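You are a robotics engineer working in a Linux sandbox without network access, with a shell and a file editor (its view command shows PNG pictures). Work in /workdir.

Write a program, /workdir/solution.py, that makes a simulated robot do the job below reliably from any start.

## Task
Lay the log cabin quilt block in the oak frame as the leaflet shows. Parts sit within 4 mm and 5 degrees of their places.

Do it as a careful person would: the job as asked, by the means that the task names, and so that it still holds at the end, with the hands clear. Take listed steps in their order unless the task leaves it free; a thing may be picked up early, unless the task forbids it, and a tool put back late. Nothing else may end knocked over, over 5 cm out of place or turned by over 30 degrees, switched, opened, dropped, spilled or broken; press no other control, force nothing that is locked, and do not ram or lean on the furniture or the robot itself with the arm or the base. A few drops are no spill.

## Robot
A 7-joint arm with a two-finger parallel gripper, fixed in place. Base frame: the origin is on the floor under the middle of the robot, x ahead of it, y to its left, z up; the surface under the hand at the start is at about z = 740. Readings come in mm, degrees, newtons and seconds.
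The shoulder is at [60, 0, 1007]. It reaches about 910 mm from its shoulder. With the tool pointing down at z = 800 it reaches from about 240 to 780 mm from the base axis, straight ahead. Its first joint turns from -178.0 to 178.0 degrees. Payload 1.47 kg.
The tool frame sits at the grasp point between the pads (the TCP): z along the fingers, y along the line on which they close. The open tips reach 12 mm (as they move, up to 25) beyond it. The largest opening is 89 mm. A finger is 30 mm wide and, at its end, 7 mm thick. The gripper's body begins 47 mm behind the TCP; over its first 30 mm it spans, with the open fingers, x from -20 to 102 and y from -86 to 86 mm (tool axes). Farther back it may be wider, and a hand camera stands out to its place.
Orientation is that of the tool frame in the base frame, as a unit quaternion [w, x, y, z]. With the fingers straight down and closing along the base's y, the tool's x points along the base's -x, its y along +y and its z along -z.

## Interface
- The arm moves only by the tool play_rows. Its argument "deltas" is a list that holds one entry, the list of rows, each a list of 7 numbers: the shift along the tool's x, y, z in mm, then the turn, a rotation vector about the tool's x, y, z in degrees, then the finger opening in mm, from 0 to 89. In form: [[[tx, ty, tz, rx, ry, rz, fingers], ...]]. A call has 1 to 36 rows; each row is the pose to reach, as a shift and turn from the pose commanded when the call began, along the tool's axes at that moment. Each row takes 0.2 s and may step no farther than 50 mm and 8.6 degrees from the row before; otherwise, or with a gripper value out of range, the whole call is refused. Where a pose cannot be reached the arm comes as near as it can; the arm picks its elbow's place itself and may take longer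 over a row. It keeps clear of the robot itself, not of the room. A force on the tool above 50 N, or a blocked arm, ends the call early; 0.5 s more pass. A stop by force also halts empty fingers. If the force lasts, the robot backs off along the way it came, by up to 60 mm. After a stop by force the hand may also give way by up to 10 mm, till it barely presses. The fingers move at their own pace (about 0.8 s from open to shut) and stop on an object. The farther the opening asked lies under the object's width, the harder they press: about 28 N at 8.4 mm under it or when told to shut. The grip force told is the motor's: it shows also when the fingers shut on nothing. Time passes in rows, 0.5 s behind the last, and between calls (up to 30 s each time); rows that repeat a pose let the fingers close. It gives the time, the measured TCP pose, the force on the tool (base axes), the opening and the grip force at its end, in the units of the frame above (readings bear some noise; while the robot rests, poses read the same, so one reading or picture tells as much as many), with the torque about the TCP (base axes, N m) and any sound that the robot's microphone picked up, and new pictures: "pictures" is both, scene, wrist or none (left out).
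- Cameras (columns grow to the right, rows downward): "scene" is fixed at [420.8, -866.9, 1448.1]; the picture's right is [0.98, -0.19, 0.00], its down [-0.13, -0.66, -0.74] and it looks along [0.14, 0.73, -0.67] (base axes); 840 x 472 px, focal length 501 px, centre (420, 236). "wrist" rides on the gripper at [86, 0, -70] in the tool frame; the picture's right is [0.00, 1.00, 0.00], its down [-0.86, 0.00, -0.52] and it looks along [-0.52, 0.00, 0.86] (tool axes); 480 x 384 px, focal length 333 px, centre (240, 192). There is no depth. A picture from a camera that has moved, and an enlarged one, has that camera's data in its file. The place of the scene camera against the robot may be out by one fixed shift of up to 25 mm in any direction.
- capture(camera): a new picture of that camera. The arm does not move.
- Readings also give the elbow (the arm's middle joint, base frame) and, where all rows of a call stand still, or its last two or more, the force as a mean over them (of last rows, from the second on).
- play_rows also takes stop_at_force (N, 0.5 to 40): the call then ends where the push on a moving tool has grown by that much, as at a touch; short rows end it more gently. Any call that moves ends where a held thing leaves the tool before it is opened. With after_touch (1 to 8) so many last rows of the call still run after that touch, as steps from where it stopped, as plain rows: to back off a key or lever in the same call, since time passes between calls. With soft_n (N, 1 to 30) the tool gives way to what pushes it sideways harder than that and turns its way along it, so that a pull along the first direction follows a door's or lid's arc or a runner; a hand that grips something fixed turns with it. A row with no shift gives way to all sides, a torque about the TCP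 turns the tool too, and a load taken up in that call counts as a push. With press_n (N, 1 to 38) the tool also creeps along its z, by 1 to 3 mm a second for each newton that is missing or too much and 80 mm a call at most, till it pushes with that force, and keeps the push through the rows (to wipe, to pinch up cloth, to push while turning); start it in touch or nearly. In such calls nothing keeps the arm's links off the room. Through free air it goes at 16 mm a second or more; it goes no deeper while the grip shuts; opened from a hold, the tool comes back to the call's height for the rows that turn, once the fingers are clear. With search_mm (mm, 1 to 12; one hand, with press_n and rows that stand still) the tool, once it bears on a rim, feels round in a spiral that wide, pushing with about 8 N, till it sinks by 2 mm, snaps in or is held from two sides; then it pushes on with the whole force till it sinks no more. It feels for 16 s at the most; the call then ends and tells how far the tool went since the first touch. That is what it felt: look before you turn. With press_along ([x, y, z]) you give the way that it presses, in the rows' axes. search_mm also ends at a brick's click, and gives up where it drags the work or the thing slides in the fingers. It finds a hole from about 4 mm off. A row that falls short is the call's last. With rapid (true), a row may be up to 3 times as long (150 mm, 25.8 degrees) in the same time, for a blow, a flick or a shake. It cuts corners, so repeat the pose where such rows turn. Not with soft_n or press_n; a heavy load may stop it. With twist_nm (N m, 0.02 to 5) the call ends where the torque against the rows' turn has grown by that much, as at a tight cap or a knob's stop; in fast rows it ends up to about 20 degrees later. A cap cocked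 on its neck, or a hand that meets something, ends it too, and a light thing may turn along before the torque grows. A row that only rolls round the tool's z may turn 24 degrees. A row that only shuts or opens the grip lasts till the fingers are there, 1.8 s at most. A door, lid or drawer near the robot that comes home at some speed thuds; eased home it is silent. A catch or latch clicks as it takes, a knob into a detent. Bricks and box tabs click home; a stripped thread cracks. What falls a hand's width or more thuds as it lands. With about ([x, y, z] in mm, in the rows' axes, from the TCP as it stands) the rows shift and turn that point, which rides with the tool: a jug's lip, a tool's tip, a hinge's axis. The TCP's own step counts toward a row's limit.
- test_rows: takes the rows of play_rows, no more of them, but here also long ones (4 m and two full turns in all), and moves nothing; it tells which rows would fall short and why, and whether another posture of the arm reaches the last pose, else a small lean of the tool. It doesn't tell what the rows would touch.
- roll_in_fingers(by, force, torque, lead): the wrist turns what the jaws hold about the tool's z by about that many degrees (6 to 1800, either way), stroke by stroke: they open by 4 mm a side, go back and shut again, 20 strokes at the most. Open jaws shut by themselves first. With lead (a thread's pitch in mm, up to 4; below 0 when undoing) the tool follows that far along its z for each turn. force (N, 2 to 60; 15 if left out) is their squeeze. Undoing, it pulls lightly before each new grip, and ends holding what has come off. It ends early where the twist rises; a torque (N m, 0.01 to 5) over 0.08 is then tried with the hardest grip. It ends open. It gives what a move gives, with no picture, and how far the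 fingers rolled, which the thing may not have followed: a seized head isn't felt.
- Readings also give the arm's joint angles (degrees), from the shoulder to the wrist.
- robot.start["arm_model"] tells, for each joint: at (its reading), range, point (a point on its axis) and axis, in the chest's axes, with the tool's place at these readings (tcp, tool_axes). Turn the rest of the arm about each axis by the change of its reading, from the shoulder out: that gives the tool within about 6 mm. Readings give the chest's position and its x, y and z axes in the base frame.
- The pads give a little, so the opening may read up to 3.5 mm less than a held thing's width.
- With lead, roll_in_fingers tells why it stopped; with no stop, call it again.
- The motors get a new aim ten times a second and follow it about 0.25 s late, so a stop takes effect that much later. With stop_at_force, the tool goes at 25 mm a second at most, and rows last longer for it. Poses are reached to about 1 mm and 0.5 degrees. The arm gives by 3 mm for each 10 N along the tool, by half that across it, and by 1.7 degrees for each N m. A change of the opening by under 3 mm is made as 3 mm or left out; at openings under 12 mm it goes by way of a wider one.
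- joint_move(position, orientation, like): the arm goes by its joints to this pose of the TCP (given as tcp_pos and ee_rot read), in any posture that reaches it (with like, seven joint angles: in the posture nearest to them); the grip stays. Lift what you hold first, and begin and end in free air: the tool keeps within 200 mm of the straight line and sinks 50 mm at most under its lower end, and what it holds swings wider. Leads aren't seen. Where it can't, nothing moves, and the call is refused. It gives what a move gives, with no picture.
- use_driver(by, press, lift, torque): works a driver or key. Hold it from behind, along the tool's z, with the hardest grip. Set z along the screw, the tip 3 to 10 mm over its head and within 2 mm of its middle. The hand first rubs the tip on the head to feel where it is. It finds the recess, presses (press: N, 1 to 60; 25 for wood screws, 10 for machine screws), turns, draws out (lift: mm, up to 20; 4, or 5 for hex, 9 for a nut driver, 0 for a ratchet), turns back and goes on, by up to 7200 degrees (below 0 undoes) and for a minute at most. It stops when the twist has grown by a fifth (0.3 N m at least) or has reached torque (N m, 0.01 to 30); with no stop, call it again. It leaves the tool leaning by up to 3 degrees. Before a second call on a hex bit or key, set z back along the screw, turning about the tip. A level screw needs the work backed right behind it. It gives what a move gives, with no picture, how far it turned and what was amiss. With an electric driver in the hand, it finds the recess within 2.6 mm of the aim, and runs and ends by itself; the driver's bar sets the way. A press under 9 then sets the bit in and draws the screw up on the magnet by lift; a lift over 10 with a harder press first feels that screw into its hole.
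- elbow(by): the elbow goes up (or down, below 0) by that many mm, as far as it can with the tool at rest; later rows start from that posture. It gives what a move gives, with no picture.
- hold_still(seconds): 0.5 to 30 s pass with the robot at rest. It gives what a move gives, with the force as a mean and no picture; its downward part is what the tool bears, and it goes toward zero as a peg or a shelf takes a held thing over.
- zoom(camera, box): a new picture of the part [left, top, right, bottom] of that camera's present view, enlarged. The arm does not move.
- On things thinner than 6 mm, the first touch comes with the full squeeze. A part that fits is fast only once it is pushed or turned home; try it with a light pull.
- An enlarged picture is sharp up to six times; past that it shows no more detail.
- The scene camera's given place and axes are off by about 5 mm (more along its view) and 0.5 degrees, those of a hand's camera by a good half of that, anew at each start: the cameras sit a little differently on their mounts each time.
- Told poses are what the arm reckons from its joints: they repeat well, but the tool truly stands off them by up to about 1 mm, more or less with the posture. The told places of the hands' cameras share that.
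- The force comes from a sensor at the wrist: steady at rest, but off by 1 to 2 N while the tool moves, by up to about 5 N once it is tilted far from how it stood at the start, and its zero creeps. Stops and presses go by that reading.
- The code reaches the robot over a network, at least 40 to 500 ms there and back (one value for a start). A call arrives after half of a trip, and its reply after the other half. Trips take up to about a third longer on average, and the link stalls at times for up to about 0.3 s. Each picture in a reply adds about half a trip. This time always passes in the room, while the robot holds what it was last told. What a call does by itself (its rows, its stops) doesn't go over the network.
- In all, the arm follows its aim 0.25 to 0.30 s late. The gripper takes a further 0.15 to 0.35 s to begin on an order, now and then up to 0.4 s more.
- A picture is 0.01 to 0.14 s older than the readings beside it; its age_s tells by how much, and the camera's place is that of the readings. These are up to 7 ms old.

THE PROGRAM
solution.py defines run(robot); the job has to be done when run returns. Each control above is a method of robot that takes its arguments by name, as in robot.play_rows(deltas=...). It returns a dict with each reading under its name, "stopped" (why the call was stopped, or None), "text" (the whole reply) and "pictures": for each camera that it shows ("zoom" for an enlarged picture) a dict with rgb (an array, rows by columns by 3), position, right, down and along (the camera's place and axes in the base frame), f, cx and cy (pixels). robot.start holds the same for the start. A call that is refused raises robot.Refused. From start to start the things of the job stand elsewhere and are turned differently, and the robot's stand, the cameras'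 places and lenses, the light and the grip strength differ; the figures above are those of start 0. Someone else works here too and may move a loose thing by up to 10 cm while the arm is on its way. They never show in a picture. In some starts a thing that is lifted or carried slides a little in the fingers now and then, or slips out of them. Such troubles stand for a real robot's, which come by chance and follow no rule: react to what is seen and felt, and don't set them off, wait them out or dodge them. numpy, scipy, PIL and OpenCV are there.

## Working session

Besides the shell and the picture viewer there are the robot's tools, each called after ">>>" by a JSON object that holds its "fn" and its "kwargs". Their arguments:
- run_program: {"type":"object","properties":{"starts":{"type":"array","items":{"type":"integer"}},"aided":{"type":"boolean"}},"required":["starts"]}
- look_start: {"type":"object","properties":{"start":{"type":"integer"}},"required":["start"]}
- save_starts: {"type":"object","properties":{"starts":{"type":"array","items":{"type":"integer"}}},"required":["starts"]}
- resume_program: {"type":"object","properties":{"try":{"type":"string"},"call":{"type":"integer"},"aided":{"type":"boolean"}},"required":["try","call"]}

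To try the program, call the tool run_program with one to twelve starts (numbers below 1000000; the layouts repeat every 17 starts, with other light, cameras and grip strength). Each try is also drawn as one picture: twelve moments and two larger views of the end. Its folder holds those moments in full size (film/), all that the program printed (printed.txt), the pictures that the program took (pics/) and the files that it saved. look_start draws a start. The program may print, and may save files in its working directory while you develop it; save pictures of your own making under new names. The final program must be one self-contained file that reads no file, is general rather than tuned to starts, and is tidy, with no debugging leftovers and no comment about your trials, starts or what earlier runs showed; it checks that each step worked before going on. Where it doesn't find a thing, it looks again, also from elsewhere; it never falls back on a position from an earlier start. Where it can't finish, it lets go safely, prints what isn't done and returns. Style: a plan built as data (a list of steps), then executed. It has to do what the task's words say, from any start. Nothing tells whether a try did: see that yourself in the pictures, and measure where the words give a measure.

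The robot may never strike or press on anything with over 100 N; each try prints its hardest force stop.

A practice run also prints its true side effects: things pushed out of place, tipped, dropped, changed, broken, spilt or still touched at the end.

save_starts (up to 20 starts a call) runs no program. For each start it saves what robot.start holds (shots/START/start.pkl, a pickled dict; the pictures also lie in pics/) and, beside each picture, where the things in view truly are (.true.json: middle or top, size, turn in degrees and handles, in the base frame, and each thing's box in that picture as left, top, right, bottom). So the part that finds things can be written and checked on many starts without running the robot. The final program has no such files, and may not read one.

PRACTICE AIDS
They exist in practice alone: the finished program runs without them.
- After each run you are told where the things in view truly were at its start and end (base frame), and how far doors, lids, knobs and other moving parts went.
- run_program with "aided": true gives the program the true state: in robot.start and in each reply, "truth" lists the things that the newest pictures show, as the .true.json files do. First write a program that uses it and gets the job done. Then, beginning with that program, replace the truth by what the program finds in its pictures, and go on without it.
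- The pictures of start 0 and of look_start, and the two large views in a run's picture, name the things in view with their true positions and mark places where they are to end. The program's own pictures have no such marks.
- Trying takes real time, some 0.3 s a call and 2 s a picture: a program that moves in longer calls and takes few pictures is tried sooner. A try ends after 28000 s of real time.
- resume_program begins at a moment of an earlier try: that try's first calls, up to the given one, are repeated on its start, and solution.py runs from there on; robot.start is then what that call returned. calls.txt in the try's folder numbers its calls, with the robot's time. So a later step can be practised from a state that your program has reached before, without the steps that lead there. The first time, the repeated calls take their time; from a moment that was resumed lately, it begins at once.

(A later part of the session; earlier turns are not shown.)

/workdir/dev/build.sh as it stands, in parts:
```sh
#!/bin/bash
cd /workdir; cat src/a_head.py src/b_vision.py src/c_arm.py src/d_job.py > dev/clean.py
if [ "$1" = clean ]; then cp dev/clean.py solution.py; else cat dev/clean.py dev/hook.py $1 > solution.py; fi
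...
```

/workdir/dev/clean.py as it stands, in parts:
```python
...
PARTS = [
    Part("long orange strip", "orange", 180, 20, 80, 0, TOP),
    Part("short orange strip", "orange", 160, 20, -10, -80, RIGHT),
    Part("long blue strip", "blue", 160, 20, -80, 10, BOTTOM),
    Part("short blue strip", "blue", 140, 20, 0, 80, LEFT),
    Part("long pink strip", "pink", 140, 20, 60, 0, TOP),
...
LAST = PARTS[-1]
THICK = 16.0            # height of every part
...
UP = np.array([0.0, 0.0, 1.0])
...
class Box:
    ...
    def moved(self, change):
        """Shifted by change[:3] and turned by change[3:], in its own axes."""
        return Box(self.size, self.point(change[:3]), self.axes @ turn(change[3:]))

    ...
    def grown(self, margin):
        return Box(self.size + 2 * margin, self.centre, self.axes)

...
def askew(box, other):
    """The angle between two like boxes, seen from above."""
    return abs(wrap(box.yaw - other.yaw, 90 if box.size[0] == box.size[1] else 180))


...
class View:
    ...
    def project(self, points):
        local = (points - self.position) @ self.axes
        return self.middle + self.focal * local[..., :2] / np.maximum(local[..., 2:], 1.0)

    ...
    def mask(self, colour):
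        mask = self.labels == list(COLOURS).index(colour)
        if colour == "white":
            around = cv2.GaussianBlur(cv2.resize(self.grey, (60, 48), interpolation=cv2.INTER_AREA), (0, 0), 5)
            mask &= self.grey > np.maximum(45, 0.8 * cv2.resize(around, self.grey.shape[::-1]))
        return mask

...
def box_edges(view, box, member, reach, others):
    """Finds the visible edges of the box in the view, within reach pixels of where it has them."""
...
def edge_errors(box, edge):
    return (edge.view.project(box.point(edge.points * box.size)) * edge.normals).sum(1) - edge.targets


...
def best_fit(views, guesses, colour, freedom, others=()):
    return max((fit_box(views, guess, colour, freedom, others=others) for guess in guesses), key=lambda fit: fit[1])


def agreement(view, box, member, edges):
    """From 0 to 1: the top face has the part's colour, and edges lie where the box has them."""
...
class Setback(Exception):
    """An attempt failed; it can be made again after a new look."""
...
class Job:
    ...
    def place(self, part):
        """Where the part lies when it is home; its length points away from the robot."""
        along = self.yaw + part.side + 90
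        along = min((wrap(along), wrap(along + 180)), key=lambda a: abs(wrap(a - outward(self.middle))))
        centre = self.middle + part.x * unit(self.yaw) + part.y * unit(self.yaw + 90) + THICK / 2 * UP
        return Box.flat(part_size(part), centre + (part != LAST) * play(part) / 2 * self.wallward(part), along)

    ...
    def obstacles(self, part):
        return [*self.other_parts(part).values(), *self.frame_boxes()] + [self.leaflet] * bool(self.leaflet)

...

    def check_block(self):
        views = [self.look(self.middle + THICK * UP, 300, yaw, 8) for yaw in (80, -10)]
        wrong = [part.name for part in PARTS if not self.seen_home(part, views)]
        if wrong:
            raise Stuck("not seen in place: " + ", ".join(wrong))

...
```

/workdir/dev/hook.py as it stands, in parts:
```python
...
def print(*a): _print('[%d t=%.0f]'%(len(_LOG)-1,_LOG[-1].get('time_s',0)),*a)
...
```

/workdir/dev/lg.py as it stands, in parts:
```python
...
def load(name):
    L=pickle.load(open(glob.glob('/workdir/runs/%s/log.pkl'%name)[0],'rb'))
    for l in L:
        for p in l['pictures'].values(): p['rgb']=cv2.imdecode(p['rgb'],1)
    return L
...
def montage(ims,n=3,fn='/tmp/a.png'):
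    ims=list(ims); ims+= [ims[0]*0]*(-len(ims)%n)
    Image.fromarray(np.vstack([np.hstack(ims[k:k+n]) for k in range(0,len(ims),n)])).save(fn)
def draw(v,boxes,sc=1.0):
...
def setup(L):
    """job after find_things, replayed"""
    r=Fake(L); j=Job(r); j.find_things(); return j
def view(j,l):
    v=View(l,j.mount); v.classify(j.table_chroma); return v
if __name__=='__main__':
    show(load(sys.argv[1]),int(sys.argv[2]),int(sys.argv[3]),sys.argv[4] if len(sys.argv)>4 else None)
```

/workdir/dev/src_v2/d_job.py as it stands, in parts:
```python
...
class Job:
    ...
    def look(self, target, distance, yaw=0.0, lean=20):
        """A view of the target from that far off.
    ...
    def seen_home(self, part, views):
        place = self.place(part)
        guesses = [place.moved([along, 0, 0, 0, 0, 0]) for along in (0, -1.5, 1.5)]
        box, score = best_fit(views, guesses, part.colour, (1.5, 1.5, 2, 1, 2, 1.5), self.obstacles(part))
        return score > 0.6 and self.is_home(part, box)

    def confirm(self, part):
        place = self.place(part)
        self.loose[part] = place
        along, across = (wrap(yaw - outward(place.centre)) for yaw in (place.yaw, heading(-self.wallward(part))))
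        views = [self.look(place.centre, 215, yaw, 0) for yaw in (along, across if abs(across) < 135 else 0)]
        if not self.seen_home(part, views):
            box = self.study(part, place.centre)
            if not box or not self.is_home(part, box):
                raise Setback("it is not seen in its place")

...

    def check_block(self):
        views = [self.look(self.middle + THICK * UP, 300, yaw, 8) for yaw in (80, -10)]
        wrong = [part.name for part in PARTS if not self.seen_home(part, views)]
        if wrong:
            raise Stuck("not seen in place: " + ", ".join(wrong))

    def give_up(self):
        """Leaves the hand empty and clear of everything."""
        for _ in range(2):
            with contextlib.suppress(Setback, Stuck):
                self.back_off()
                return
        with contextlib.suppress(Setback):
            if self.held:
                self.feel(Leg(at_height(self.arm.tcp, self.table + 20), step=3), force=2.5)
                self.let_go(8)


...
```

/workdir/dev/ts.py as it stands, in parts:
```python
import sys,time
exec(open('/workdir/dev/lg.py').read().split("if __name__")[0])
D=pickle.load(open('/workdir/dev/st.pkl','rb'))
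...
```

>>> {"fn": "run_program", "kwargs": {"starts": [101,102,103,104,105,106,107,108,109,110]}}

```text
start 101: the program ran to its end; ended at 763 s after 358 calls; force stops 0; side effects: none; picture: runs/019_start101/film.png
truly, at the start (base frame, mm): red square middle [486.0, -491.0, 748.0], turned -20.0 degrees; short yellow strip middle [416.0, 126.0, 748.0], turned -9.0 degrees; long yellow strip middle [580.0, -446.0, 748.0], turned 31.0 degrees; short teal strip middle [491.0, 71.0, 748.0], turned 29.0 degrees; long teal strip middle [693.0, -283.0, 748.0], turned -4.0 degrees; short white strip middle [820.0, 308.0, 748.0], turned 26.0 degrees; long white strip middle [704.0, 186.0, 748.0], turned 0.0 degrees; short green strip middle [520.0, 291.0, 748.0], turned 8.0 degrees; long green strip middle [738.0, -342.0, 748.0], turned 12.0 degrees; short pink strip middle [562.0, -344.0, 748.0], turned -12.0 degrees; long pink strip middle [703.0, -408.0, 748.0], turned -8.0 degrees; short blue strip middle [552.0, 170.0, 748.0], turned -11.0 degrees; long blue strip middle [714.0, 226.0, 748.0], turned -2.0 degrees; short orange strip middle [498.0, -284.0, 748.0], turned -4.0 degrees; long orange strip middle [713.0, 73.0, 748.0], turned 20.0 degrees; oak frame middle [648.0, -100.0, 750.0], turned -90.0 degrees
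truly, at the end (base frame, mm): red square middle [621.0, -90.0, 760.0], turned 0.0 degrees; short yellow strip middle [621.0, -121.0, 760.0], turned 0.0 degrees; long yellow strip middle [651.0, -100.0, 760.0], turned -90.0 degrees; short teal strip middle [630.0, -59.0, 760.0], turned 0.0 degrees; long teal strip middle [589.0, -90.0, 760.0], turned -90.0 degrees; short white strip middle [621.0, -141.0, 760.0], turned 0.0 degrees; long white strip middle [671.0, -100.0, 760.0], turned -90.0 degrees; short green strip middle [630.0, -39.0, 760.0], turned 0.0 degrees; long green strip middle [569.0, -91.0, 760.0], turned -90.0 degrees; short pink strip middle [621.0, -161.0, 760.0], turned 0.0 degrees; long pink strip middle [690.0, -100.0, 760.0], turned -90.0 degrees; short blue strip middle [630.0, -19.0, 760.0], turned 0.0 degrees; long blue strip middle [549.0, -91.0, 760.0], turned -90.0 degrees; short orange strip middle [621.0, -180.0, 760.0], turned 0.0 degrees; long orange strip middle [710.0, -99.0, 760.0], turned -90.0 degrees; oak frame middle [647.0, -100.0, 750.0], turned -90.0 degrees
[97 t=210] long pink strip: the fingers did not close on it as planned; trying again
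[358 t=763] The block is laid.

start 102: the program ran to its end; ended at 803 s after 358 calls; force stops 0; side effects: none; picture: runs/019_start102/film.png
truly, at the start (base frame, mm): red square middle [546.0, -507.0, 748.0], turned 26.0 degrees; short yellow strip middle [549.0, 207.0, 748.0], turned 6.0 degrees; long yellow strip middle [573.0, -444.0, 748.0], turned -12.0 degrees; short teal strip middle [545.0, 76.0, 748.0], turned 25.0 degrees; long teal strip middle [692.0, -273.0, 748.0], turned 24.0 degrees; short white strip middle [881.0, 185.0, 748.0], turned -8.0 degrees; long white strip middle [700.0, 137.0, 748.0], turned 0.0 degrees; short green strip middle [596.0, 322.0, 748.0], turned 22.0 degrees; long green strip middle [737.0, -345.0, 748.0], turned -3.0 degrees; short pink strip middle [503.0, -332.0, 748.0], turned -1.0 degrees; long pink strip middle [669.0, -394.0, 748.0], turned -2.0 degrees; short blue strip middle [556.0, 141.0, 748.0], turned -8.0 degrees; long blue strip middle [742.0, 249.0, 748.0], turned 0.0 degrees; short orange strip middle [548.0, -277.0, 748.0], turned -12.0 degrees; long orange strip middle [715.0, 61.0, 748.0], turned 15.0 degrees
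truly, at the end (base frame, mm): red square middle [621.0, -90.0, 760.0], turned 91.0 degrees; short yellow strip middle [622.0, -120.0, 760.0], turned 0.0 degrees; long yellow strip middle [652.0, -100.0, 760.0], turned -90.0 degrees; short teal strip middle [632.0, -58.0, 760.0], turned 0.0 degrees; long teal strip middle [590.0, -90.0, 760.0], turned -90.0 degrees; short white strip middle [622.0, -140.0, 760.0], turned 0.0 degrees; long white strip middle [672.0, -99.0, 760.0], turned -90.0 degrees; short green strip middle [632.0, -38.0, 760.0], turned 0.0 degrees; long green strip middle [570.0, -90.0, 760.0], turned -90.0 degrees; short pink strip middle [622.0, -160.0, 760.0], turned 0.0 degrees; long pink strip middle [692.0, -99.0, 760.0], turned -90.0 degrees; short blue strip middle [631.0, -19.0, 760.0], turned 0.0 degrees; long blue strip middle [550.0, -90.0, 760.0], turned -90.0 degrees; short orange strip middle [622.0, -180.0, 760.0], turned 0.0 degrees; long orange strip middle [711.0, -99.0, 760.0], turned -90.0 degrees; oak frame middle [649.0, -99.0, 750.0], turned -90.0 degrees
[358 t=803] The block is laid.

start 103: the program ran to its end; ended at 885 s after 385 calls; force stops 0; side effects: none; picture: runs/019_start103/film.png
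truly, at the start (base frame, mm): red square middle [612.0, -355.0, 748.0], turned -26.0 degrees; short yellow strip middle [435.0, 214.0, 748.0], turned 33.0 degrees; long yellow strip middle [574.0, -448.0, 748.0], turned 38.0 degrees; short teal strip middle [495.0, 109.0, 748.0], turned 0.0 degrees; long teal strip middle [719.0, -288.0, 748.0], turned -32.0 degrees; short white strip middle [864.0, 286.0, 748.0], turned 10.0 degrees; long white strip middle [745.0, 159.0, 748.0], turned 0.0 degrees; short green strip middle [628.0, 300.0, 748.0], turned -10.0 degrees; long green strip middle [880.0, -281.0, 748.0], turned -33.0 degrees; short pink strip middle [490.0, -368.0, 748.0], turned -15.0 degrees; long pink strip middle [733.0, -409.0, 748.0], turned -4.0 degrees; short blue strip middle [501.0, 158.0, 748.0], turned -8.0 degrees; long blue strip middle [692.0, 224.0, 748.0], turned 16.0 degrees; short orange strip middle [486.0, -262.0, 748.0], turned -13.0 degrees; long orange strip middle [708.0, 102.0, 748.0], turned 11.0 degrees; oak frame middle [648.0, -100.0, 750.0], turned -90.0 degrees
truly, at the end (base frame, mm): red square middle [621.0, -90.0, 760.0], turned 0.0 degrees; short yellow strip middle [621.0, -122.0, 760.0], turned 0.0 degrees; long yellow strip middle [651.0, -102.0, 760.0], turned -90.0 degrees; short teal strip middle [630.0, -60.0, 760.0], turned 0.0 degrees; long teal strip middle [589.0, -91.0, 760.0], turned -90.0 degrees; short white strip middle [621.0, -142.0, 760.0], turned 0.0 degrees; long white strip middle [671.0, -101.0, 760.0], turned -90.0 degrees; short green strip middle [630.0, -40.0, 760.0], turned 0.0 degrees; long green strip middle [569.0, -91.0, 760.0], turned -90.0 degrees; short pink strip middle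 [621.0, -161.0, 760.0], turned 0.0 degrees; long pink strip middle [690.0, -101.0, 760.0], turned -90.0 degrees; short blue strip middle [630.0, -20.0, 760.0], turned 0.0 degrees; long blue strip middle [549.0, -91.0, 760.0], turned -90.0 degrees; short orange strip middle [620.0, -181.0, 760.0], turned 0.0 degrees; long orange strip middle [710.0, -100.0, 760.0], turned -90.0 degrees; oak frame middle [647.0, -101.0, 750.0], turned -90.0 degrees
[152 t=343] long green strip: it slipped out of the fingers; trying again
[164 t=382] long green strip: it slipped out of the fingers; trying again
[385 t=885] The block is laid.

start 104: the program ran to its end; ended at 786 s after 339 calls; force stops 0; side effects: none; picture: runs/019_start104/film.png
truly, at the start (base frame, mm): red square middle [537.0, -501.0, 748.0], turned 6.0 degrees; short yellow strip middle [452.0, 230.0, 748.0], turned -9.0 degrees; long yellow strip middle [626.0, -438.0, 748.0], turned -21.0 degrees; short teal strip middle [419.0, -25.0, 748.0], turned 11.0 degrees; long teal strip middle [686.0, -301.0, 748.0], turned 5.0 degrees; short white strip middle [717.0, 249.0, 748.0], turned 1.0 degrees; long white strip middle [749.0, 147.0, 748.0], turned -8.0 degrees; short green strip middle [505.0, 310.0, 748.0], turned 11.0 degrees; long green strip middle [751.0, -350.0, 748.0], turned 0.0 degrees; short pink strip middle [498.0, -346.0, 748.0], turned 4.0 degrees; long pink strip middle [791.0, -434.0, 748.0], turned -17.0 degrees; short blue strip middle [507.0, 169.0, 748.0], turned -8.0 degrees; long blue strip middle [715.0, 201.0, 748.0], turned -7.0 degrees; short orange strip middle [523.0, -273.0, 748.0], turned -18.0 degrees; long orange strip middle [690.0, 72.0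, 748.0], turned 11.0 degrees; oak frame middle [648.0, -100.0, 750.0], turned -90.0 degrees
truly, at the end (base frame, mm): red square middle [620.0, -89.0, 760.0], turned 90.0 degrees; short yellow strip middle [621.0, -122.0, 760.0], turned 0.0 degrees; long yellow strip middle [651.0, -101.0, 760.0], turned -90.0 degrees; short teal strip middle [631.0, -60.0, 760.0], turned 0.0 degrees; long teal strip middle [589.0, -91.0, 760.0], turned -90.0 degrees; short white strip middle [621.0, -141.0, 760.0], turned 0.0 degrees; long white strip middle [671.0, -101.0, 760.0], turned -90.0 degrees; short green strip middle [630.0, -40.0, 760.0], turned 0.0 degrees; long green strip middle [569.0, -91.0, 760.0], turned -90.0 degrees; short pink strip middle [620.0, -161.0, 760.0], turned 0.0 degrees; long pink strip middle [691.0, -100.0, 760.0], turned -90.0 degrees; short blue strip middle [629.0, -20.0, 760.0], turned 0.0 degrees; long blue strip middle [549.0, -91.0, 760.0], turned -90.0 degrees; short orange strip middle [621.0, -181.0, 760.0], turned 0.0 degrees; long orange strip middle [710.0, -100.0, 760.0], turned -90.0 degrees; oak frame middle [648.0, -100.0, 750.0], turned -90.0 degrees
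[339 t=786] The block is laid.

start 105: the program ran to its end; ended at 833 s after 389 calls; force stops 0; side effects: none; picture: runs/019_start105/film.png
truly, at the start (base frame, mm): red square middle [449.0, -435.0, 748.0], turned -28.0 degrees; short yellow strip middle [487.0, 227.0, 748.0], turned -36.0 degrees; long yellow strip middle [540.0, -427.0, 748.0], turned -22.0 degrees; short teal strip middle [657.0, 89.0, 748.0], turned 11.0 degrees; long teal strip middle [767.0, -299.0, 748.0], turned -1.0 degrees; short white strip middle [693.0, 330.0, 748.0], turned -21.0 degrees; long white strip middle [758.0, 140.0, 748.0], turned -15.0 degrees; short green strip middle [569.0, 313.0, 748.0], turned -26.0 degrees; long green strip middle [730.0, -376.0, 748.0], turned 5.0 degrees; short pink strip middle [463.0, -353.0, 748.0], turned -14.0 degrees; long pink strip middle [713.0, -454.0, 748.0], turned -24.0 degrees; short blue strip middle [511.0, 149.0, 748.0], turned 12.0 degrees; long blue strip middle [661.0, 224.0, 748.0], turned 5.0 degrees; short orange strip middle [579.0, -277.0, 748.0], turned -6.0 degrees; long orange strip middle [794.0, 74.0, 748.0], turned 5.0 degrees; oak frame middle [648.0, -100.0, 750.0], turned -90.0 degrees
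truly, at the end (base frame, mm): red square middle [619.0, -91.0, 760.0], turned 1.0 degrees; short yellow strip middle [621.0, -122.0, 760.0], turned 0.0 degrees; long yellow strip middle [651.0, -101.0, 760.0], turned -90.0 degrees; short teal strip middle [630.0, -60.0, 760.0], turned 0.0 degrees; long teal strip middle [589.0, -91.0, 760.0], turned -90.0 degrees; short white strip middle [621.0, -142.0, 760.0], turned 0.0 degrees; long white strip middle [671.0, -101.0, 760.0], turned -90.0 degrees; short green strip middle [631.0, -40.0, 760.0], turned 0.0 degrees; long green strip middle [569.0, -91.0, 760.0], turned -90.0 degrees; short pink strip middle [621.0, -162.0, 760.0], turned 0.0 degrees; long pink strip middle [691.0, -101.0, 760.0], turned -90.0 degrees; short blue strip middle [630.0, -20.0, 760.0], turned 0.0 degrees; long blue strip middle [549.0, -91.0, 760.0], turned 90.0 degrees; short orange strip middle [620.0, -181.0, 760.0], turned 0.0 degrees; long orange strip middle [710.0, -101.0, 760.0], turned -90.0 degrees; oak frame middle [648.0, -101.0, 750.0], turned -90.0 degrees
[69 t=148] long blue strip: it slipped out of the fingers; trying again
[190 t=400] long green strip: it is not where it was; trying again
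[389 t=833] The block is laid.

start 106: the program ran to its end; ended at 785 s after 358 calls; force stops 0; side effects: none; picture: runs/019_start106/film.png
truly, at the start (base frame, mm): red square middle [455.0, -366.0, 748.0], turned -14.0 degrees; short yellow strip middle [423.0, 213.0, 748.0], turned 25.0 degrees; long yellow strip middle [590.0, -437.0, 748.0], turned 5.0 degrees; short teal strip middle [449.0, 49.0, 748.0], turned 14.0 degrees; long teal strip middle [762.0, -262.0, 748.0], turned 4.0 degrees; short white strip middle [808.0, 294.0, 748.0], turned 5.0 degrees; long white strip middle [732.0, 154.0, 748.0], turned -2.0 degrees; short green strip middle [596.0, 310.0, 748.0], turned -19.0 degrees; long green strip middle [728.0, -358.0, 748.0], turned -5.0 degrees; short pink strip middle [574.0, -360.0, 748.0], turned 13.0 degrees; long pink strip middle [736.0, -441.0, 748.0], turned 28.0 degrees; short blue strip middle [472.0, 137.0, 748.0], turned -5.0 degrees; long blue strip middle [662.0, 213.0, 748.0], turned -13.0 degrees; short orange strip middle [518.0, -282.0, 748.0], turned -22.0 degrees; long orange strip middle [709.0, 110.0, 748.0], turned -4.0 degrees; oak frame middle [648.0, -100.0, 750.0], turned -90.0 degrees
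truly, at the end (base frame, mm): red square middle [621.0, -90.0, 760.0], turned 0.0 degrees; short yellow strip middle [620.0, -122.0, 760.0], turned 0.0 degrees; long yellow strip middle [651.0, -101.0, 760.0], turned -90.0 degrees; short teal strip middle [630.0, -60.0, 760.0], turned 0.0 degrees; long teal strip middle [589.0, -91.0, 760.0], turned -90.0 degrees; short white strip middle [620.0, -142.0, 760.0], turned 0.0 degrees; long white strip middle [671.0, -101.0, 760.0], turned -90.0 degrees; short green strip middle [631.0, -40.0, 760.0], turned 0.0 degrees; long green strip middle [569.0, -91.0, 760.0], turned -90.0 degrees; short pink strip middle [621.0, -162.0, 760.0], turned 0.0 degrees; long pink strip middle [691.0, -101.0, 760.0], turned -90.0 degrees; short blue strip middle [630.0, -20.0, 760.0], turned 0.0 degrees; long blue strip middle [549.0, -91.0, 760.0], turned -90.0 degrees; short orange strip middle [620.0, -181.0, 760.0], turned 0.0 degrees; long orange strip middle [710.0, -101.0, 760.0], turned -90.0 degrees; oak frame middle [647.0, -101.0, 750.0], turned -90.0 degrees
[358 t=784] The block is laid.

start 107: the program ran to its end; ended at 952 s after 407 calls; force stops 0; side effects: none; picture: runs/019_start107/film.png
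truly, at the start (base frame, mm): red square middle [463.0, -484.0, 748.0], turned -19.0 degrees; short yellow strip middle [408.0, 116.0, 748.0], turned 33.0 degrees; long yellow strip middle [469.0, -411.0, 748.0], turned -10.0 degrees; short teal strip middle [452.0, -10.0, 748.0], turned 39.0 degrees; long teal strip middle [742.0, -259.0, 748.0], turned -4.0 degrees; short white strip middle [674.0, 333.0, 748.0], turned 36.0 degrees; long white strip middle [769.0, 152.0, 748.0], turned 1.0 degrees; short green strip middle [490.0, 284.0, 748.0], turned 18.0 degrees; long green strip middle [724.0, -365.0, 748.0], turned 2.0 degrees; short pink strip middle [486.0, -331.0, 748.0], turned 35.0 degrees; long pink strip middle [747.0, -431.0, 748.0], turned -15.0 degrees; short blue strip middle [590.0, 160.0, 748.0], turned 3.0 degrees; long blue strip middle [715.0, 210.0, 748.0], turned -7.0 degrees; short orange strip middle [529.0, -256.0, 748.0], turned 0.0 degrees; long orange strip middle [718.0, 110.0, 748.0], turned 3.0 degrees; oak frame middle [648.0, -100.0, 750.0], turned -90.0 degrees
truly, at the end (base frame, mm): red square middle [621.0, -91.0, 760.0], turned 0.0 degrees; short yellow strip middle [621.0, -122.0, 760.0], turned 0.0 degrees; long yellow strip middle [652.0, -100.0, 760.0], turned -90.0 degrees; short teal strip middle [631.0, -60.0, 760.0], turned 0.0 degrees; long teal strip middle [589.0, -92.0, 760.0], turned -90.0 degrees; short white strip middle [621.0, -142.0, 760.0], turned 0.0 degrees; long white strip middle [671.0, -100.0, 760.0], turned -90.0 degrees; short green strip middle [631.0, -40.0, 760.0], turned 0.0 degrees; long green strip middle [570.0, -91.0, 760.0], turned -90.0 degrees; short pink strip middle [621.0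, -161.0, 760.0], turned 0.0 degrees; long pink strip middle [691.0, -101.0, 760.0], turned -90.0 degrees; short blue strip middle [631.0, -20.0, 760.0], turned 0.0 degrees; long blue strip middle [550.0, -91.0, 760.0], turned -90.0 degrees; short orange strip middle [621.0, -181.0, 760.0], turned 0.0 degrees; long orange strip middle [711.0, -100.0, 760.0], turned -90.0 degrees; oak frame middle [648.0, -101.0, 750.0], turned -90.0 degrees
[129 t=301] short pink strip: it slipped out of the fingers; trying again
[182 t=420] long green strip: it slipped out of the fingers; trying again
[194 t=451] long green strip: it slipped out of the fingers; trying again
[407 t=952] The block is laid.

start 108: the program ran to its end; ended at 914 s after 381 calls; force stops 0; side effects: none; picture: runs/019_start108/film.png
truly, at the start (base frame, mm): red square middle [478.0, -482.0, 748.0], turned 6.0 degrees; short yellow strip middle [557.0, 229.0, 748.0], turned 23.0 degrees; long yellow strip middle [422.0, -308.0, 748.0], turned -27.0 degrees; short teal strip middle [544.0, 84.0, 748.0], turned -1.0 degrees; long teal strip middle [751.0, -307.0, 748.0], turned -11.0 degrees; short white strip middle [754.0, 264.0, 748.0], turned -10.0 degrees; long white strip middle [700.0, 157.0, 748.0], turned -14.0 degrees; short green strip middle [570.0, 324.0, 748.0], turned -26.0 degrees; long green strip middle [807.0, -355.0, 748.0], turned -1.0 degrees; short pink strip middle [607.0, -357.0, 748.0], turned -1.0 degrees; long pink strip middle [703.0, -399.0, 748.0], turned -1.0 degrees; short blue strip middle [548.0, 143.0, 748.0], turned 2.0 degrees; long blue strip middle [689.0, 214.0, 748.0], turned 5.0 degrees; short orange strip middle [593.0, -301.0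, 748.0], turned -3.0 degrees; long orange strip middle [699.0, 70.0, 748.0], turned 10.0 degrees; oak frame middle [648.0, -100.0, 750.0], turned -90.0 degrees
truly, at the end (base frame, mm): red square middle [620.0, -89.0, 760.0], turned 89.0 degrees; short yellow strip middle [620.0, -120.0, 760.0], turned 0.0 degrees; long yellow strip middle [650.0, -100.0, 760.0], turned -90.0 degrees; short teal strip middle [630.0, -58.0, 760.0], turned 0.0 degrees; long teal strip middle [588.0, -90.0, 760.0], turned -90.0 degrees; short white strip middle [619.0, -140.0, 760.0], turned 0.0 degrees; long white strip middle [670.0, -100.0, 760.0], turned -90.0 degrees; short green strip middle [630.0, -38.0, 760.0], turned 0.0 degrees; long green strip middle [568.0, -89.0, 760.0], turned -90.0 degrees; short pink strip middle [619.0, -160.0, 760.0], turned 0.0 degrees; long pink strip middle [690.0, -100.0, 760.0], turned -90.0 degrees; short blue strip middle [629.0, -19.0, 760.0], turned 0.0 degrees; long blue strip middle [549.0, -89.0, 760.0], turned -90.0 degrees; short orange strip middle [619.0, -180.0, 760.0], turned 0.0 degrees; long orange strip middle [710.0, -99.0, 760.0], turned -90.0 degrees; oak frame middle [647.0, -99.0, 750.0], turned -90.0 degrees
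[108 t=262] long pink strip: it slipped out of the fingers; trying again
[211 t=510] long white strip: it slipped out of the fingers; trying again
[381 t=914] The block is laid.

start 109: the program ran to its end; ended at 868 s after 410 calls; force stops 0; side effects: none; picture: runs/019_start109/film.png
truly, at the start (base frame, mm): red square middle [579.0, -484.0, 748.0], turned -34.0 degrees; short yellow strip middle [408.0, 164.0, 748.0], turned 1.0 degrees; long yellow strip middle [563.0, -424.0, 748.0], turned 3.0 degrees; short teal strip middle [486.0, 65.0, 748.0], turned 30.0 degrees; long teal strip middle [739.0, -281.0, 748.0], turned -19.0 degrees; short white strip middle [876.0, 268.0, 748.0], turned 22.0 degrees; long white strip middle [701.0, 144.0, 748.0], turned -25.0 degrees; short green strip middle [518.0, 305.0, 748.0], turned -2.0 degrees; long green strip middle [754.0, -356.0, 748.0], turned 18.0 degrees; short pink strip middle [546.0, -381.0, 748.0], turned -2.0 degrees; long pink strip middle [773.0, -420.0, 748.0], turned -3.0 degrees; short blue strip middle [533.0, 164.0, 748.0], turned 3.0 degrees; long blue strip middle [658.0, 229.0, 748.0], turned 14.0 degrees; short orange strip middle [512.0, -292.0, 748.0], turned 18.0 degrees; long orange strip middle [713.0, 78.0, 748.0], turned -4.0 degrees
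truly, at the end (base frame, mm): red square middle [620.0, -90.0, 760.0], turned 0.0 degrees; short yellow strip middle [621.0, -122.0, 760.0], turned 0.0 degrees; long yellow strip middle [651.0, -101.0, 760.0], turned -90.0 degrees; short teal strip middle [630.0, -60.0, 760.0], turned 0.0 degrees; long teal strip middle [589.0, -92.0, 760.0], turned -90.0 degrees; short white strip middle [621.0, -142.0, 760.0], turned 0.0 degrees; long white strip middle [671.0, -101.0, 760.0], turned -90.0 degrees; short green strip middle [630.0, -40.0, 760.0], turned 0.0 degrees; long green strip middle [569.0, -91.0, 760.0], turned -90.0 degrees; short pink strip middle [621.0, -161.0, 760.0], turned 0.0 degrees; long pink strip middle [690.0, -101.0, 760.0], turned -90.0 degrees; short blue strip middle [629.0, -20.0, 760.0], turned 0.0 degrees; long blue strip middle [549.0, -91.0, 760.0], turned -90.0 degrees; short orange strip middle [620.0, -181.0, 760.0], turned 0.0 degrees; long orange strip middle [710.0, -101.0, 760.0], turned -90.0 degrees; oak frame middle [647.0, -101.0, 750.0], turned -90.0 degrees
[77 t=168] short blue strip: the fingers met something on the way down; trying again
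[89 t=196] short blue strip: it slipped out of the fingers; trying again
[194 t=410] long green strip: it slipped out of the fingers; trying again
[410 t=868] The block is laid.

start 110: the program ran to its end; ended at 805 s after 362 calls; force stops 0; side effects: none; picture: runs/019_start110/film.png
truly, at the start (base frame, mm): red square middle [523.0, -492.0, 748.0], turned -13.0 degrees; short yellow strip middle [511.0, 171.0, 748.0], turned -3.0 degrees; long yellow strip middle [657.0, -405.0, 748.0], turned 32.0 degrees; short teal strip middle [636.0, 148.0, 748.0], turned 22.0 degrees; long teal strip middle [760.0, -254.0, 748.0], turned 19.0 degrees; short white strip middle [622.0, 334.0, 748.0], turned 38.0 degrees; long white strip middle [756.0, 137.0, 748.0], turned 11.0 degrees; short green strip middle [439.0, 242.0, 748.0], turned -2.0 degrees; long green strip middle [738.0, -331.0, 748.0], turned 6.0 degrees; short pink strip middle [524.0, -348.0, 748.0], turned -9.0 degrees; long pink strip middle [779.0, -439.0, 748.0], turned 35.0 degrees; short blue strip middle [505.0, 132.0, 748.0], turned -2.0 degrees; long blue strip middle [669.0, 243.0, 748.0], turned 4.0 degrees; short orange strip middle [563.0, -289.0, 748.0], turned 6.0 degrees; long orange strip middle [707.0, 75.0, 748.0], turned 10.0 degrees; oak frame middle [648.0, -100.0, 750.0], turned -90.0 degrees
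truly, at the end (base frame, mm): red square middle [620.0, -91.0, 760.0], turned 0.0 degrees; short yellow strip middle [621.0, -122.0, 760.0], turned 0.0 degrees; long yellow strip middle [652.0, -102.0, 760.0], turned -90.0 degrees; short teal strip middle [631.0, -60.0, 760.0], turned 0.0 degrees; long teal strip middle [590.0, -91.0, 760.0], turned -90.0 degrees; short white strip middle [622.0, -142.0, 760.0], turned 0.0 degrees; long white strip middle [672.0, -101.0, 760.0], turned -90.0 degrees; short green strip middle [631.0, -40.0, 760.0], turned 0.0 degrees; long green strip middle [570.0, -91.0, 760.0], turned -90.0 degrees; short pink strip middle [621.0, -162.0, 760.0], turned 0.0 degrees; long pink strip middle [692.0, -101.0, 760.0], turned -90.0 degrees; short blue strip middle [631.0, -20.0, 760.0], turned 0.0 degrees; long blue strip middle [550.0, -91.0, 760.0], turned -90.0 degrees; short orange strip middle [621.0, -181.0, 760.0], turned 0.0 degrees; long orange strip middle [711.0, -100.0, 760.0], turned -90.0 degrees; oak frame middle [649.0, -101.0, 750.0], turned -90.0 degrees
[361 t=802] Stopped: not seen in place: red square. Not done: check the block
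```

```bash
cd /workdir; cat > dev/v110.py <<'E'
exec(open('/workdir/dev/lg.py').read().split("if __name__")[0])
L=load('019_start110'); j=setup(L); j.laid=PARTS[:]; j.loose={}
idx=[i for i,l in enumerate(L) if l['pictures'] and 'check_block' in l['stack']]
vs=[view(j,L[i]) for i in idx]; part=LAST; place=j.place(part); ims=[]
box,score=best_fit(vs,[place.moved([a,0,0,0,0,0]) for a in (0,-1.5,1.5)],part.colour,(1.5,1.5,2,1,2,1.5),j.obstacles(part))
print(score,box.centre.round(1),place.centre.round(1),box.lean,askew(box,place))
for v in vs:
    m=cv2.GaussianBlur(v.mask('red').astype('f4'),(0,0),1); es=box_edges(v,box,m,3,[b.grown(-.5) for b in j.obstacles(part)])
    print([(e.faces,round(float(np.median(edge_errors(box,e))),1),round(float(np.median(e.strength)),1)) for e in es],agreement(v,box,m,es))
    c=(v.project(box.centre)*3).astype(int); sl=np.s_[c[1]-170:c[1]+170,c[0]-170:c[0]+170]
    ims+=[draw(v,[(box,(0,255,0))],3)[sl],cv2.resize(np.stack([v.mask('red'),v.mask('orange'),v.mask('pink')],-1).astype('u1')*255,None,fx=3,fy=3)[sl]]
montage(ims,4)
E
python3 dev/v110.py; ls shots shots/0 pics | head -50 | tr '\n' ' '
```

```text
0.4648290351033211 [621.  -88.9 760.9] [621.5 -89.4 761. ] 0.5870779904693325 0.05829081853139684
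[([(1, -1), (2, 1)], -2.5, 21.6), ([(1, 1), (2, 1)], -0.2, 27.2), ([(0, -1), (2, 1)], 0.0, 37.0), ([(0, 1), (2, 1)], 0.2, 35.0)] 0.4972153306007385
[([(1, -1), (2, 1)], 0.0, 23.0), ([(1, 1), (2, 1)], -0.4, 27.6), ([(0, -1), (2, 1)], 0.0, 42.0), ([(0, 1), (2, 1)], -0.2, 33.0), ([(0, 1), (1, -1)], 0.8, 0.0), ([(0, 1), (1, 1)], -0.6, 2.6)] 0.9298163093626499
pics:  shots: 0 1 10 11 12 13 14 15 16 2 3 4 5 6 7 8 9  shots/0: pics start.pkl 
```

View /tmp/a.png

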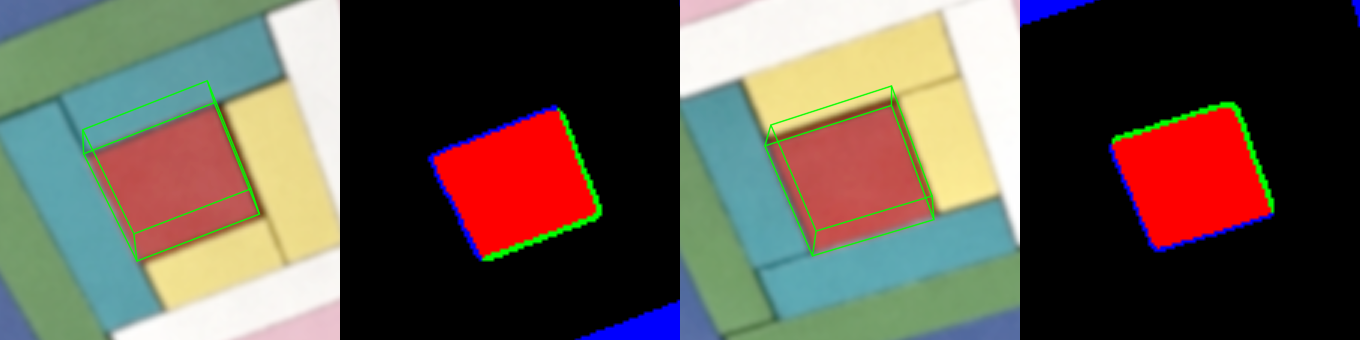

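View /workdir/runs/019_start110/film.png

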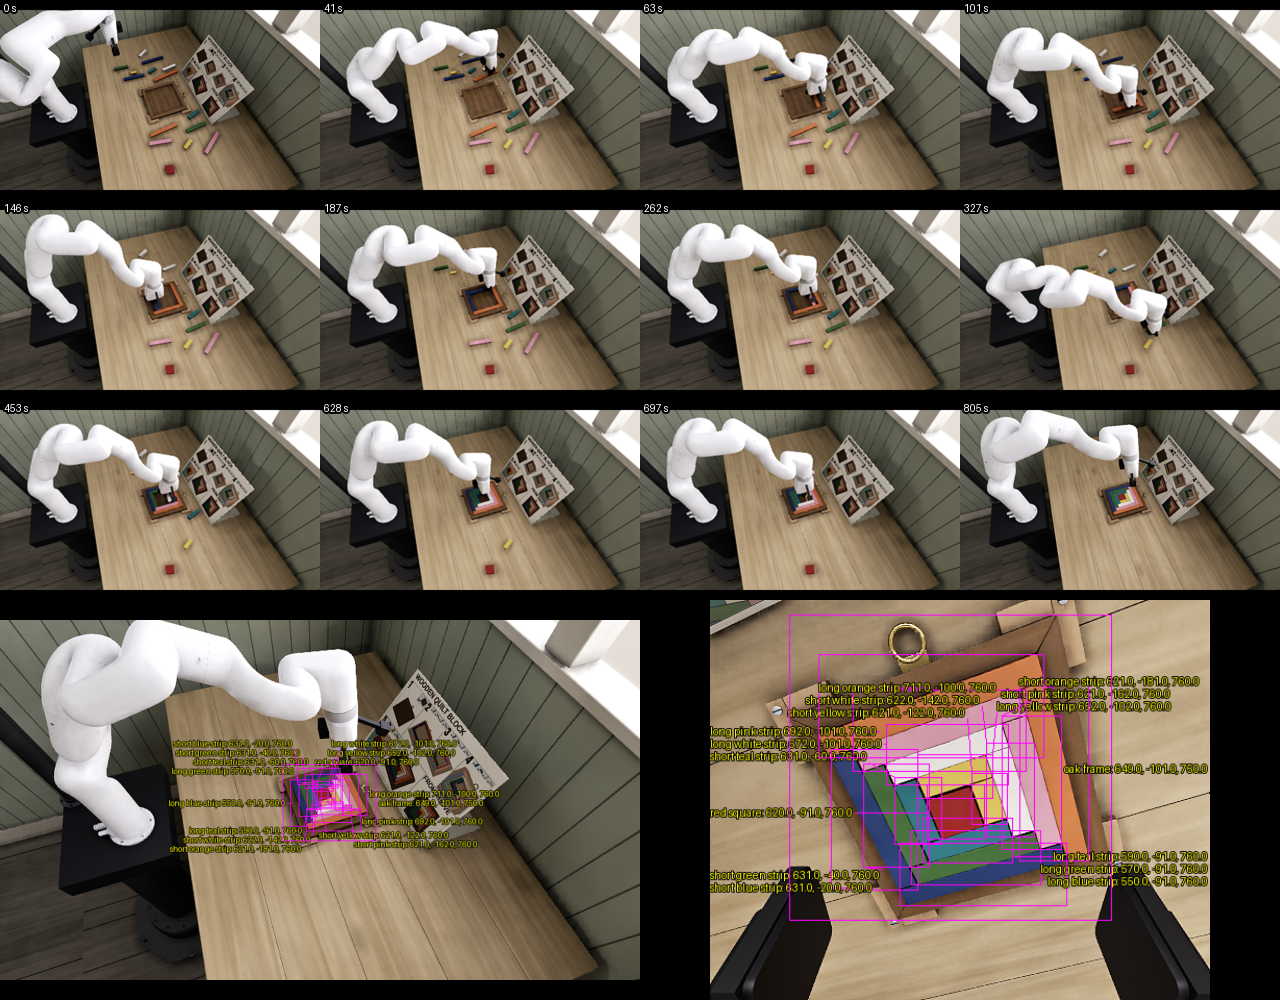

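```bash
cd /workdir; python3 - <<'E'
s=open('src/d_job.py').read()
old=s[s.index("    def check_block(self):"):s.index("    def give_up(self):")]
s=s.replace(old,'''    def check_block(self):
        """Looks at the whole block, and more closely at any part that is in doubt."""
        views = [self.look(self.middle + THICK * UP, 300, yaw, 8) for yaw in (80, -10)]
        for part in PARTS:
            if not self.seen_home(part, views):
                self.confirm(part)

''')
s=s.replace('''raise Setback("it is not seen in its place")''','''raise Setback(f"the {part.name} is not seen in its place")''')
open('src/d_job.py','w').write(s)
E
find . -name '*zoom*.png' | head -20
```

```text
./runs/003_start10/pics/001_zoom.png
./runs/003_start10/pics/002_zoom.png
./runs/003_start5/pics/001_zoom.png
./runs/003_start5/pics/002_zoom.png
./runs/002_start0/pics/004_zoom.png
./runs/002_start0/pics/005_zoom.png
./runs/002_start0/pics/001_zoom.png
./runs/002_start0/pics/006_zoom.png
./runs/002_start0/pics/003_zoom.png
./runs/002_start0/pics/002_zoom.png
./runs/003_start0/pics/001_zoom.png
./runs/003_start0/pics/002_zoom.png
./runs/003_start8/pics/001_zoom.png
./runs/003_start8/pics/002_zoom.png
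./runs/003_start2/pics/001_zoom.png
./runs/003_start2/pics/002_zoom.png
./runs/003_start7/pics/001_zoom.png
./runs/003_start7/pics/002_zoom.png
./runs/003_start4/pics/001_zoom.png
./runs/003_start4/pics/002_zoom.png
```

```bash
cd /workdir; python3 - <<'E'
from PIL import Image
fs=['runs/002_start0/pics/00%d_zoom.png'%k for k in (1,2,3)]+['runs/003_start%d/pics/001_zoom.png'%k for k in (5,8,10)]
ims=[Image.open(f).convert('RGB') for f in fs]; print([i.size for i in ims])
W=Image.new('RGB',(1500,900))
for k,i in enumerate(ims):
    i.thumbnail((500,450)); W.paste(i,(k%3*500,k//3*450))
W.save('/tmp/a.png')
E
```

```text
[(840, 472), (840, 472), (840, 472), (840, 472), (840, 472), (840, 472)]
```

View /tmp/a.png

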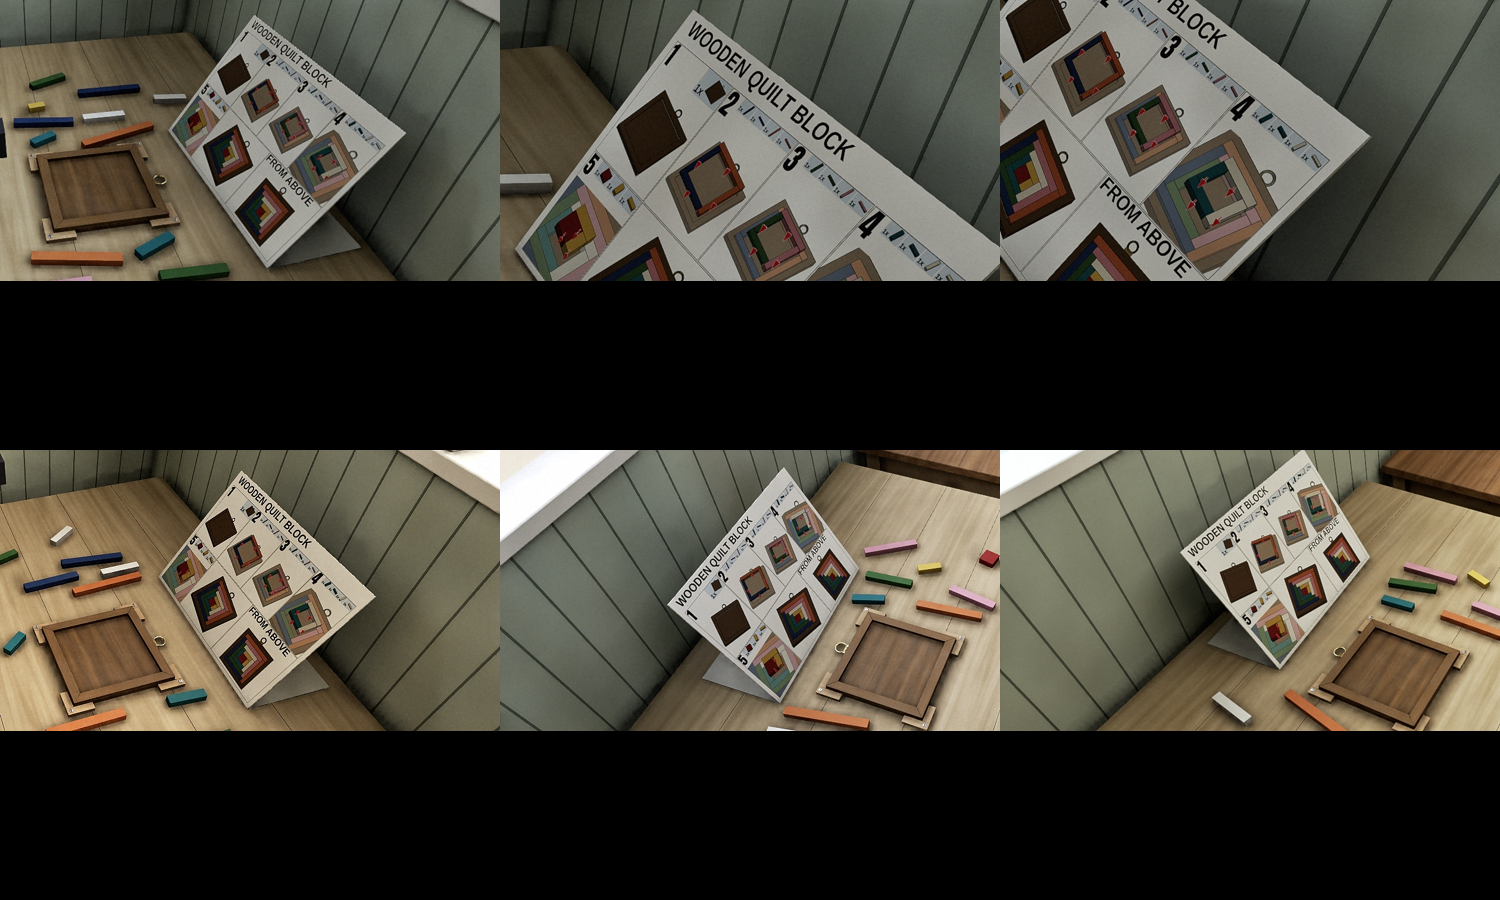

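```bash
cd /workdir; ls shots/3/pics; python3 - <<'E'
import json,glob,numpy as np,cv2
from PIL import Image
ims=[]
for s in range(17):
    T=json.load(open(glob.glob('shots/%d/pics/*scene.true.json'%s)[0])); T=T if isinstance(T,list) else next(v for v in T.values() if isinstance(v,list))
    t=[t for t in T if t['name']=='leaflet']
    if s==0: print(t)
    im=cv2.imread(glob.glob('shots/%d/pics/*scene.png'%s)[0]); cam=json.load(open(glob.glob('shots/%d/pics/*scene.json'%s)[0]))
    if not t: print('no leaflet',s); continue
    t=t[0]; c=np.array(t.get('centre') or t.get('middle')); yaw=np.radians(t['yaw'])
    r=np.array([np.cos(yaw),np.sin(yaw),0]); back=np.array([-r[1],r[0],0]); a=np.radians(30); up=np.cos(a)*np.array([0,0,1])+np.sin(a)*back
    u,v=np.meshgrid(np.linspace(-130,230,300),np.linspace(40,-170,175)); P=c+u[...,None]*r+v[...,None]*up-np.array(cam['position'])
    R=np.array([cam[k] for k in('right','down','along')]); q=P@R.T
    o=cv2.remap(im,(cam['cx']+cam['f']*q[...,0]/q[...,2]).astype('f4'),(cam['cy']+cam['f']*q[...,1]/q[...,2]).astype('f4'),cv2.INTER_CUBIC)
    ims.append((255*(o/255.)**0.6).astype('u1')[...,::-1])
ims+=[ims[0]*0]*(-len(ims)%5)
Image.fromarray(np.vstack([np.hstack(ims[k:k+5]) for k in range(0,len(ims),5)])).save('/tmp/a.png')
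E
```

```text
000_scene.json
000_scene.png
000_scene.true.json
000_wrist.json
000_wrist.png
000_wrist.true.json
[]
no leaflet 0
no leaflet 1
no leaflet 2
no leaflet 3
no leaflet 4
no leaflet 5
no leaflet 6
no leaflet 7
no leaflet 8
no leaflet 9
no leaflet 10
no leaflet 11
no leaflet 12
no leaflet 13
no leaflet 14
no leaflet 15
no leaflet 16Traceback (most recent call last):
  File "<stdin>", line 16, in <module>
IndexError: list index out of range
```

View /tmp/a.png

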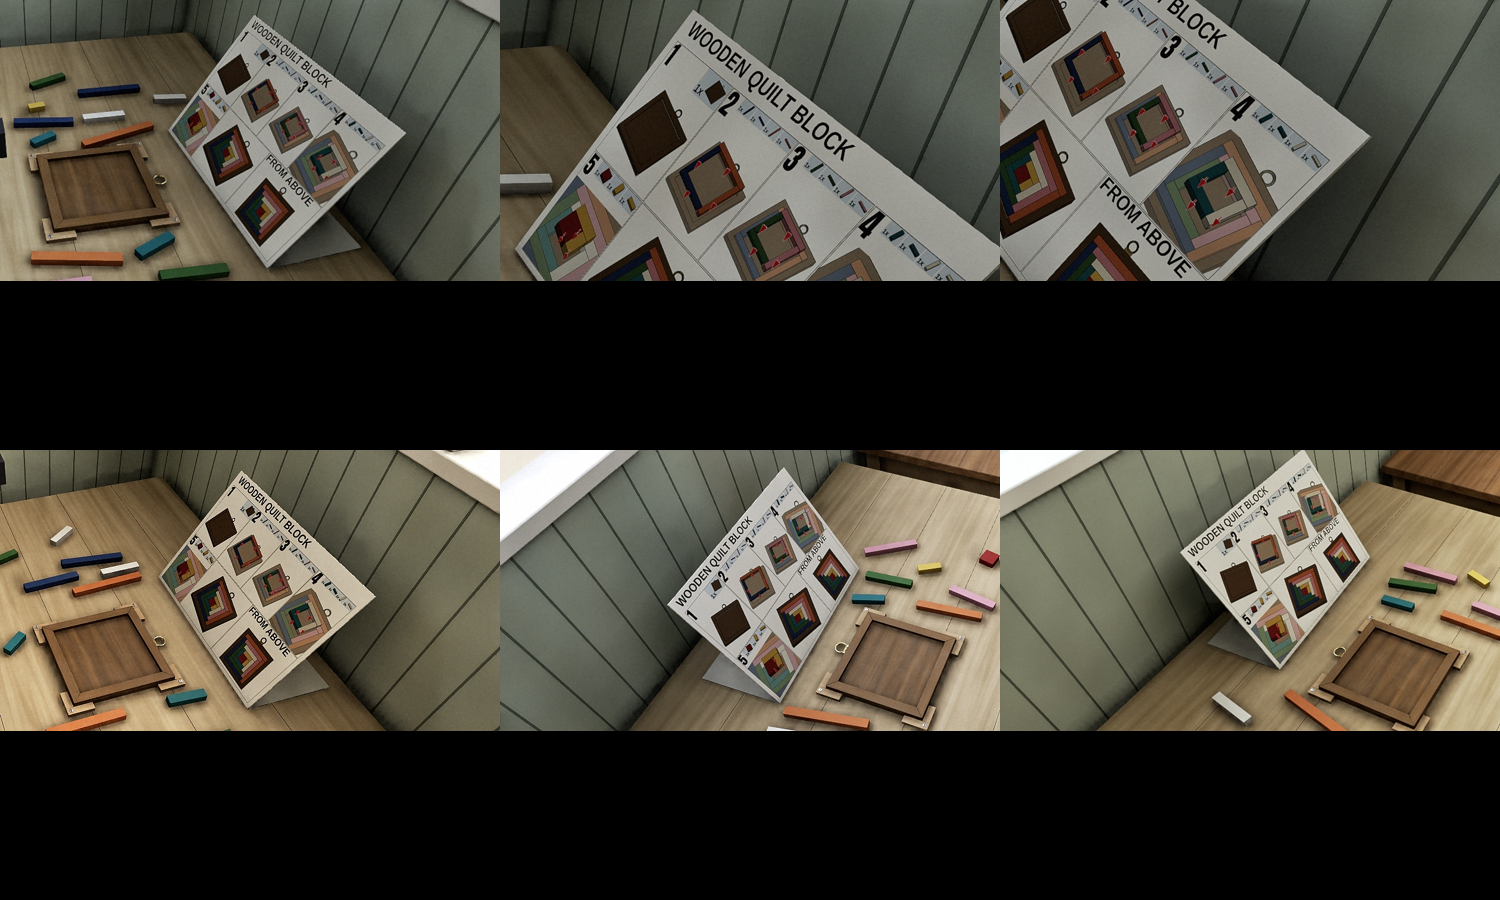

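```bash
cd /workdir; python3 - <<'E'
import json,glob,numpy as np,cv2
from PIL import Image
ims=[]
for s in range(17):
    im=cv2.imread(glob.glob('shots/%d/pics/*scene.png'%s)[0]); cam=json.load(open(glob.glob('shots/%d/pics/*scene.json'%s)[0]))
    c=np.array([945,-100,873.]); r=np.array([0,-1.,0]); a=np.radians(30); up=np.array([np.sin(a),0,np.cos(a)])
    u,v=np.meshgrid(np.linspace(-290,290,375),np.linspace(100,-210,200)); P=c+u[...,None]*r+v[...,None]*up-np.array(cam['position'])
    R=np.array([cam[k] for k in('right','down','along')]); q=P@R.T
    o=cv2.remap(im,(cam['cx']+cam['f']*q[...,0]/q[...,2]).astype('f4'),(cam['cy']+cam['f']*q[...,1]/q[...,2]).astype('f4'),cv2.INTER_CUBIC)
    ims.append((255*(o/255.)**0.55).astype('u1')[...,::-1])
ims+=[ims[0]*0]*(-len(ims)%4)
Image.fromarray(np.vstack([np.hstack(ims[k:k+4]) for k in range(0,len(ims),4)])).save('/tmp/a.png')
E
```

```text
(no output)
```

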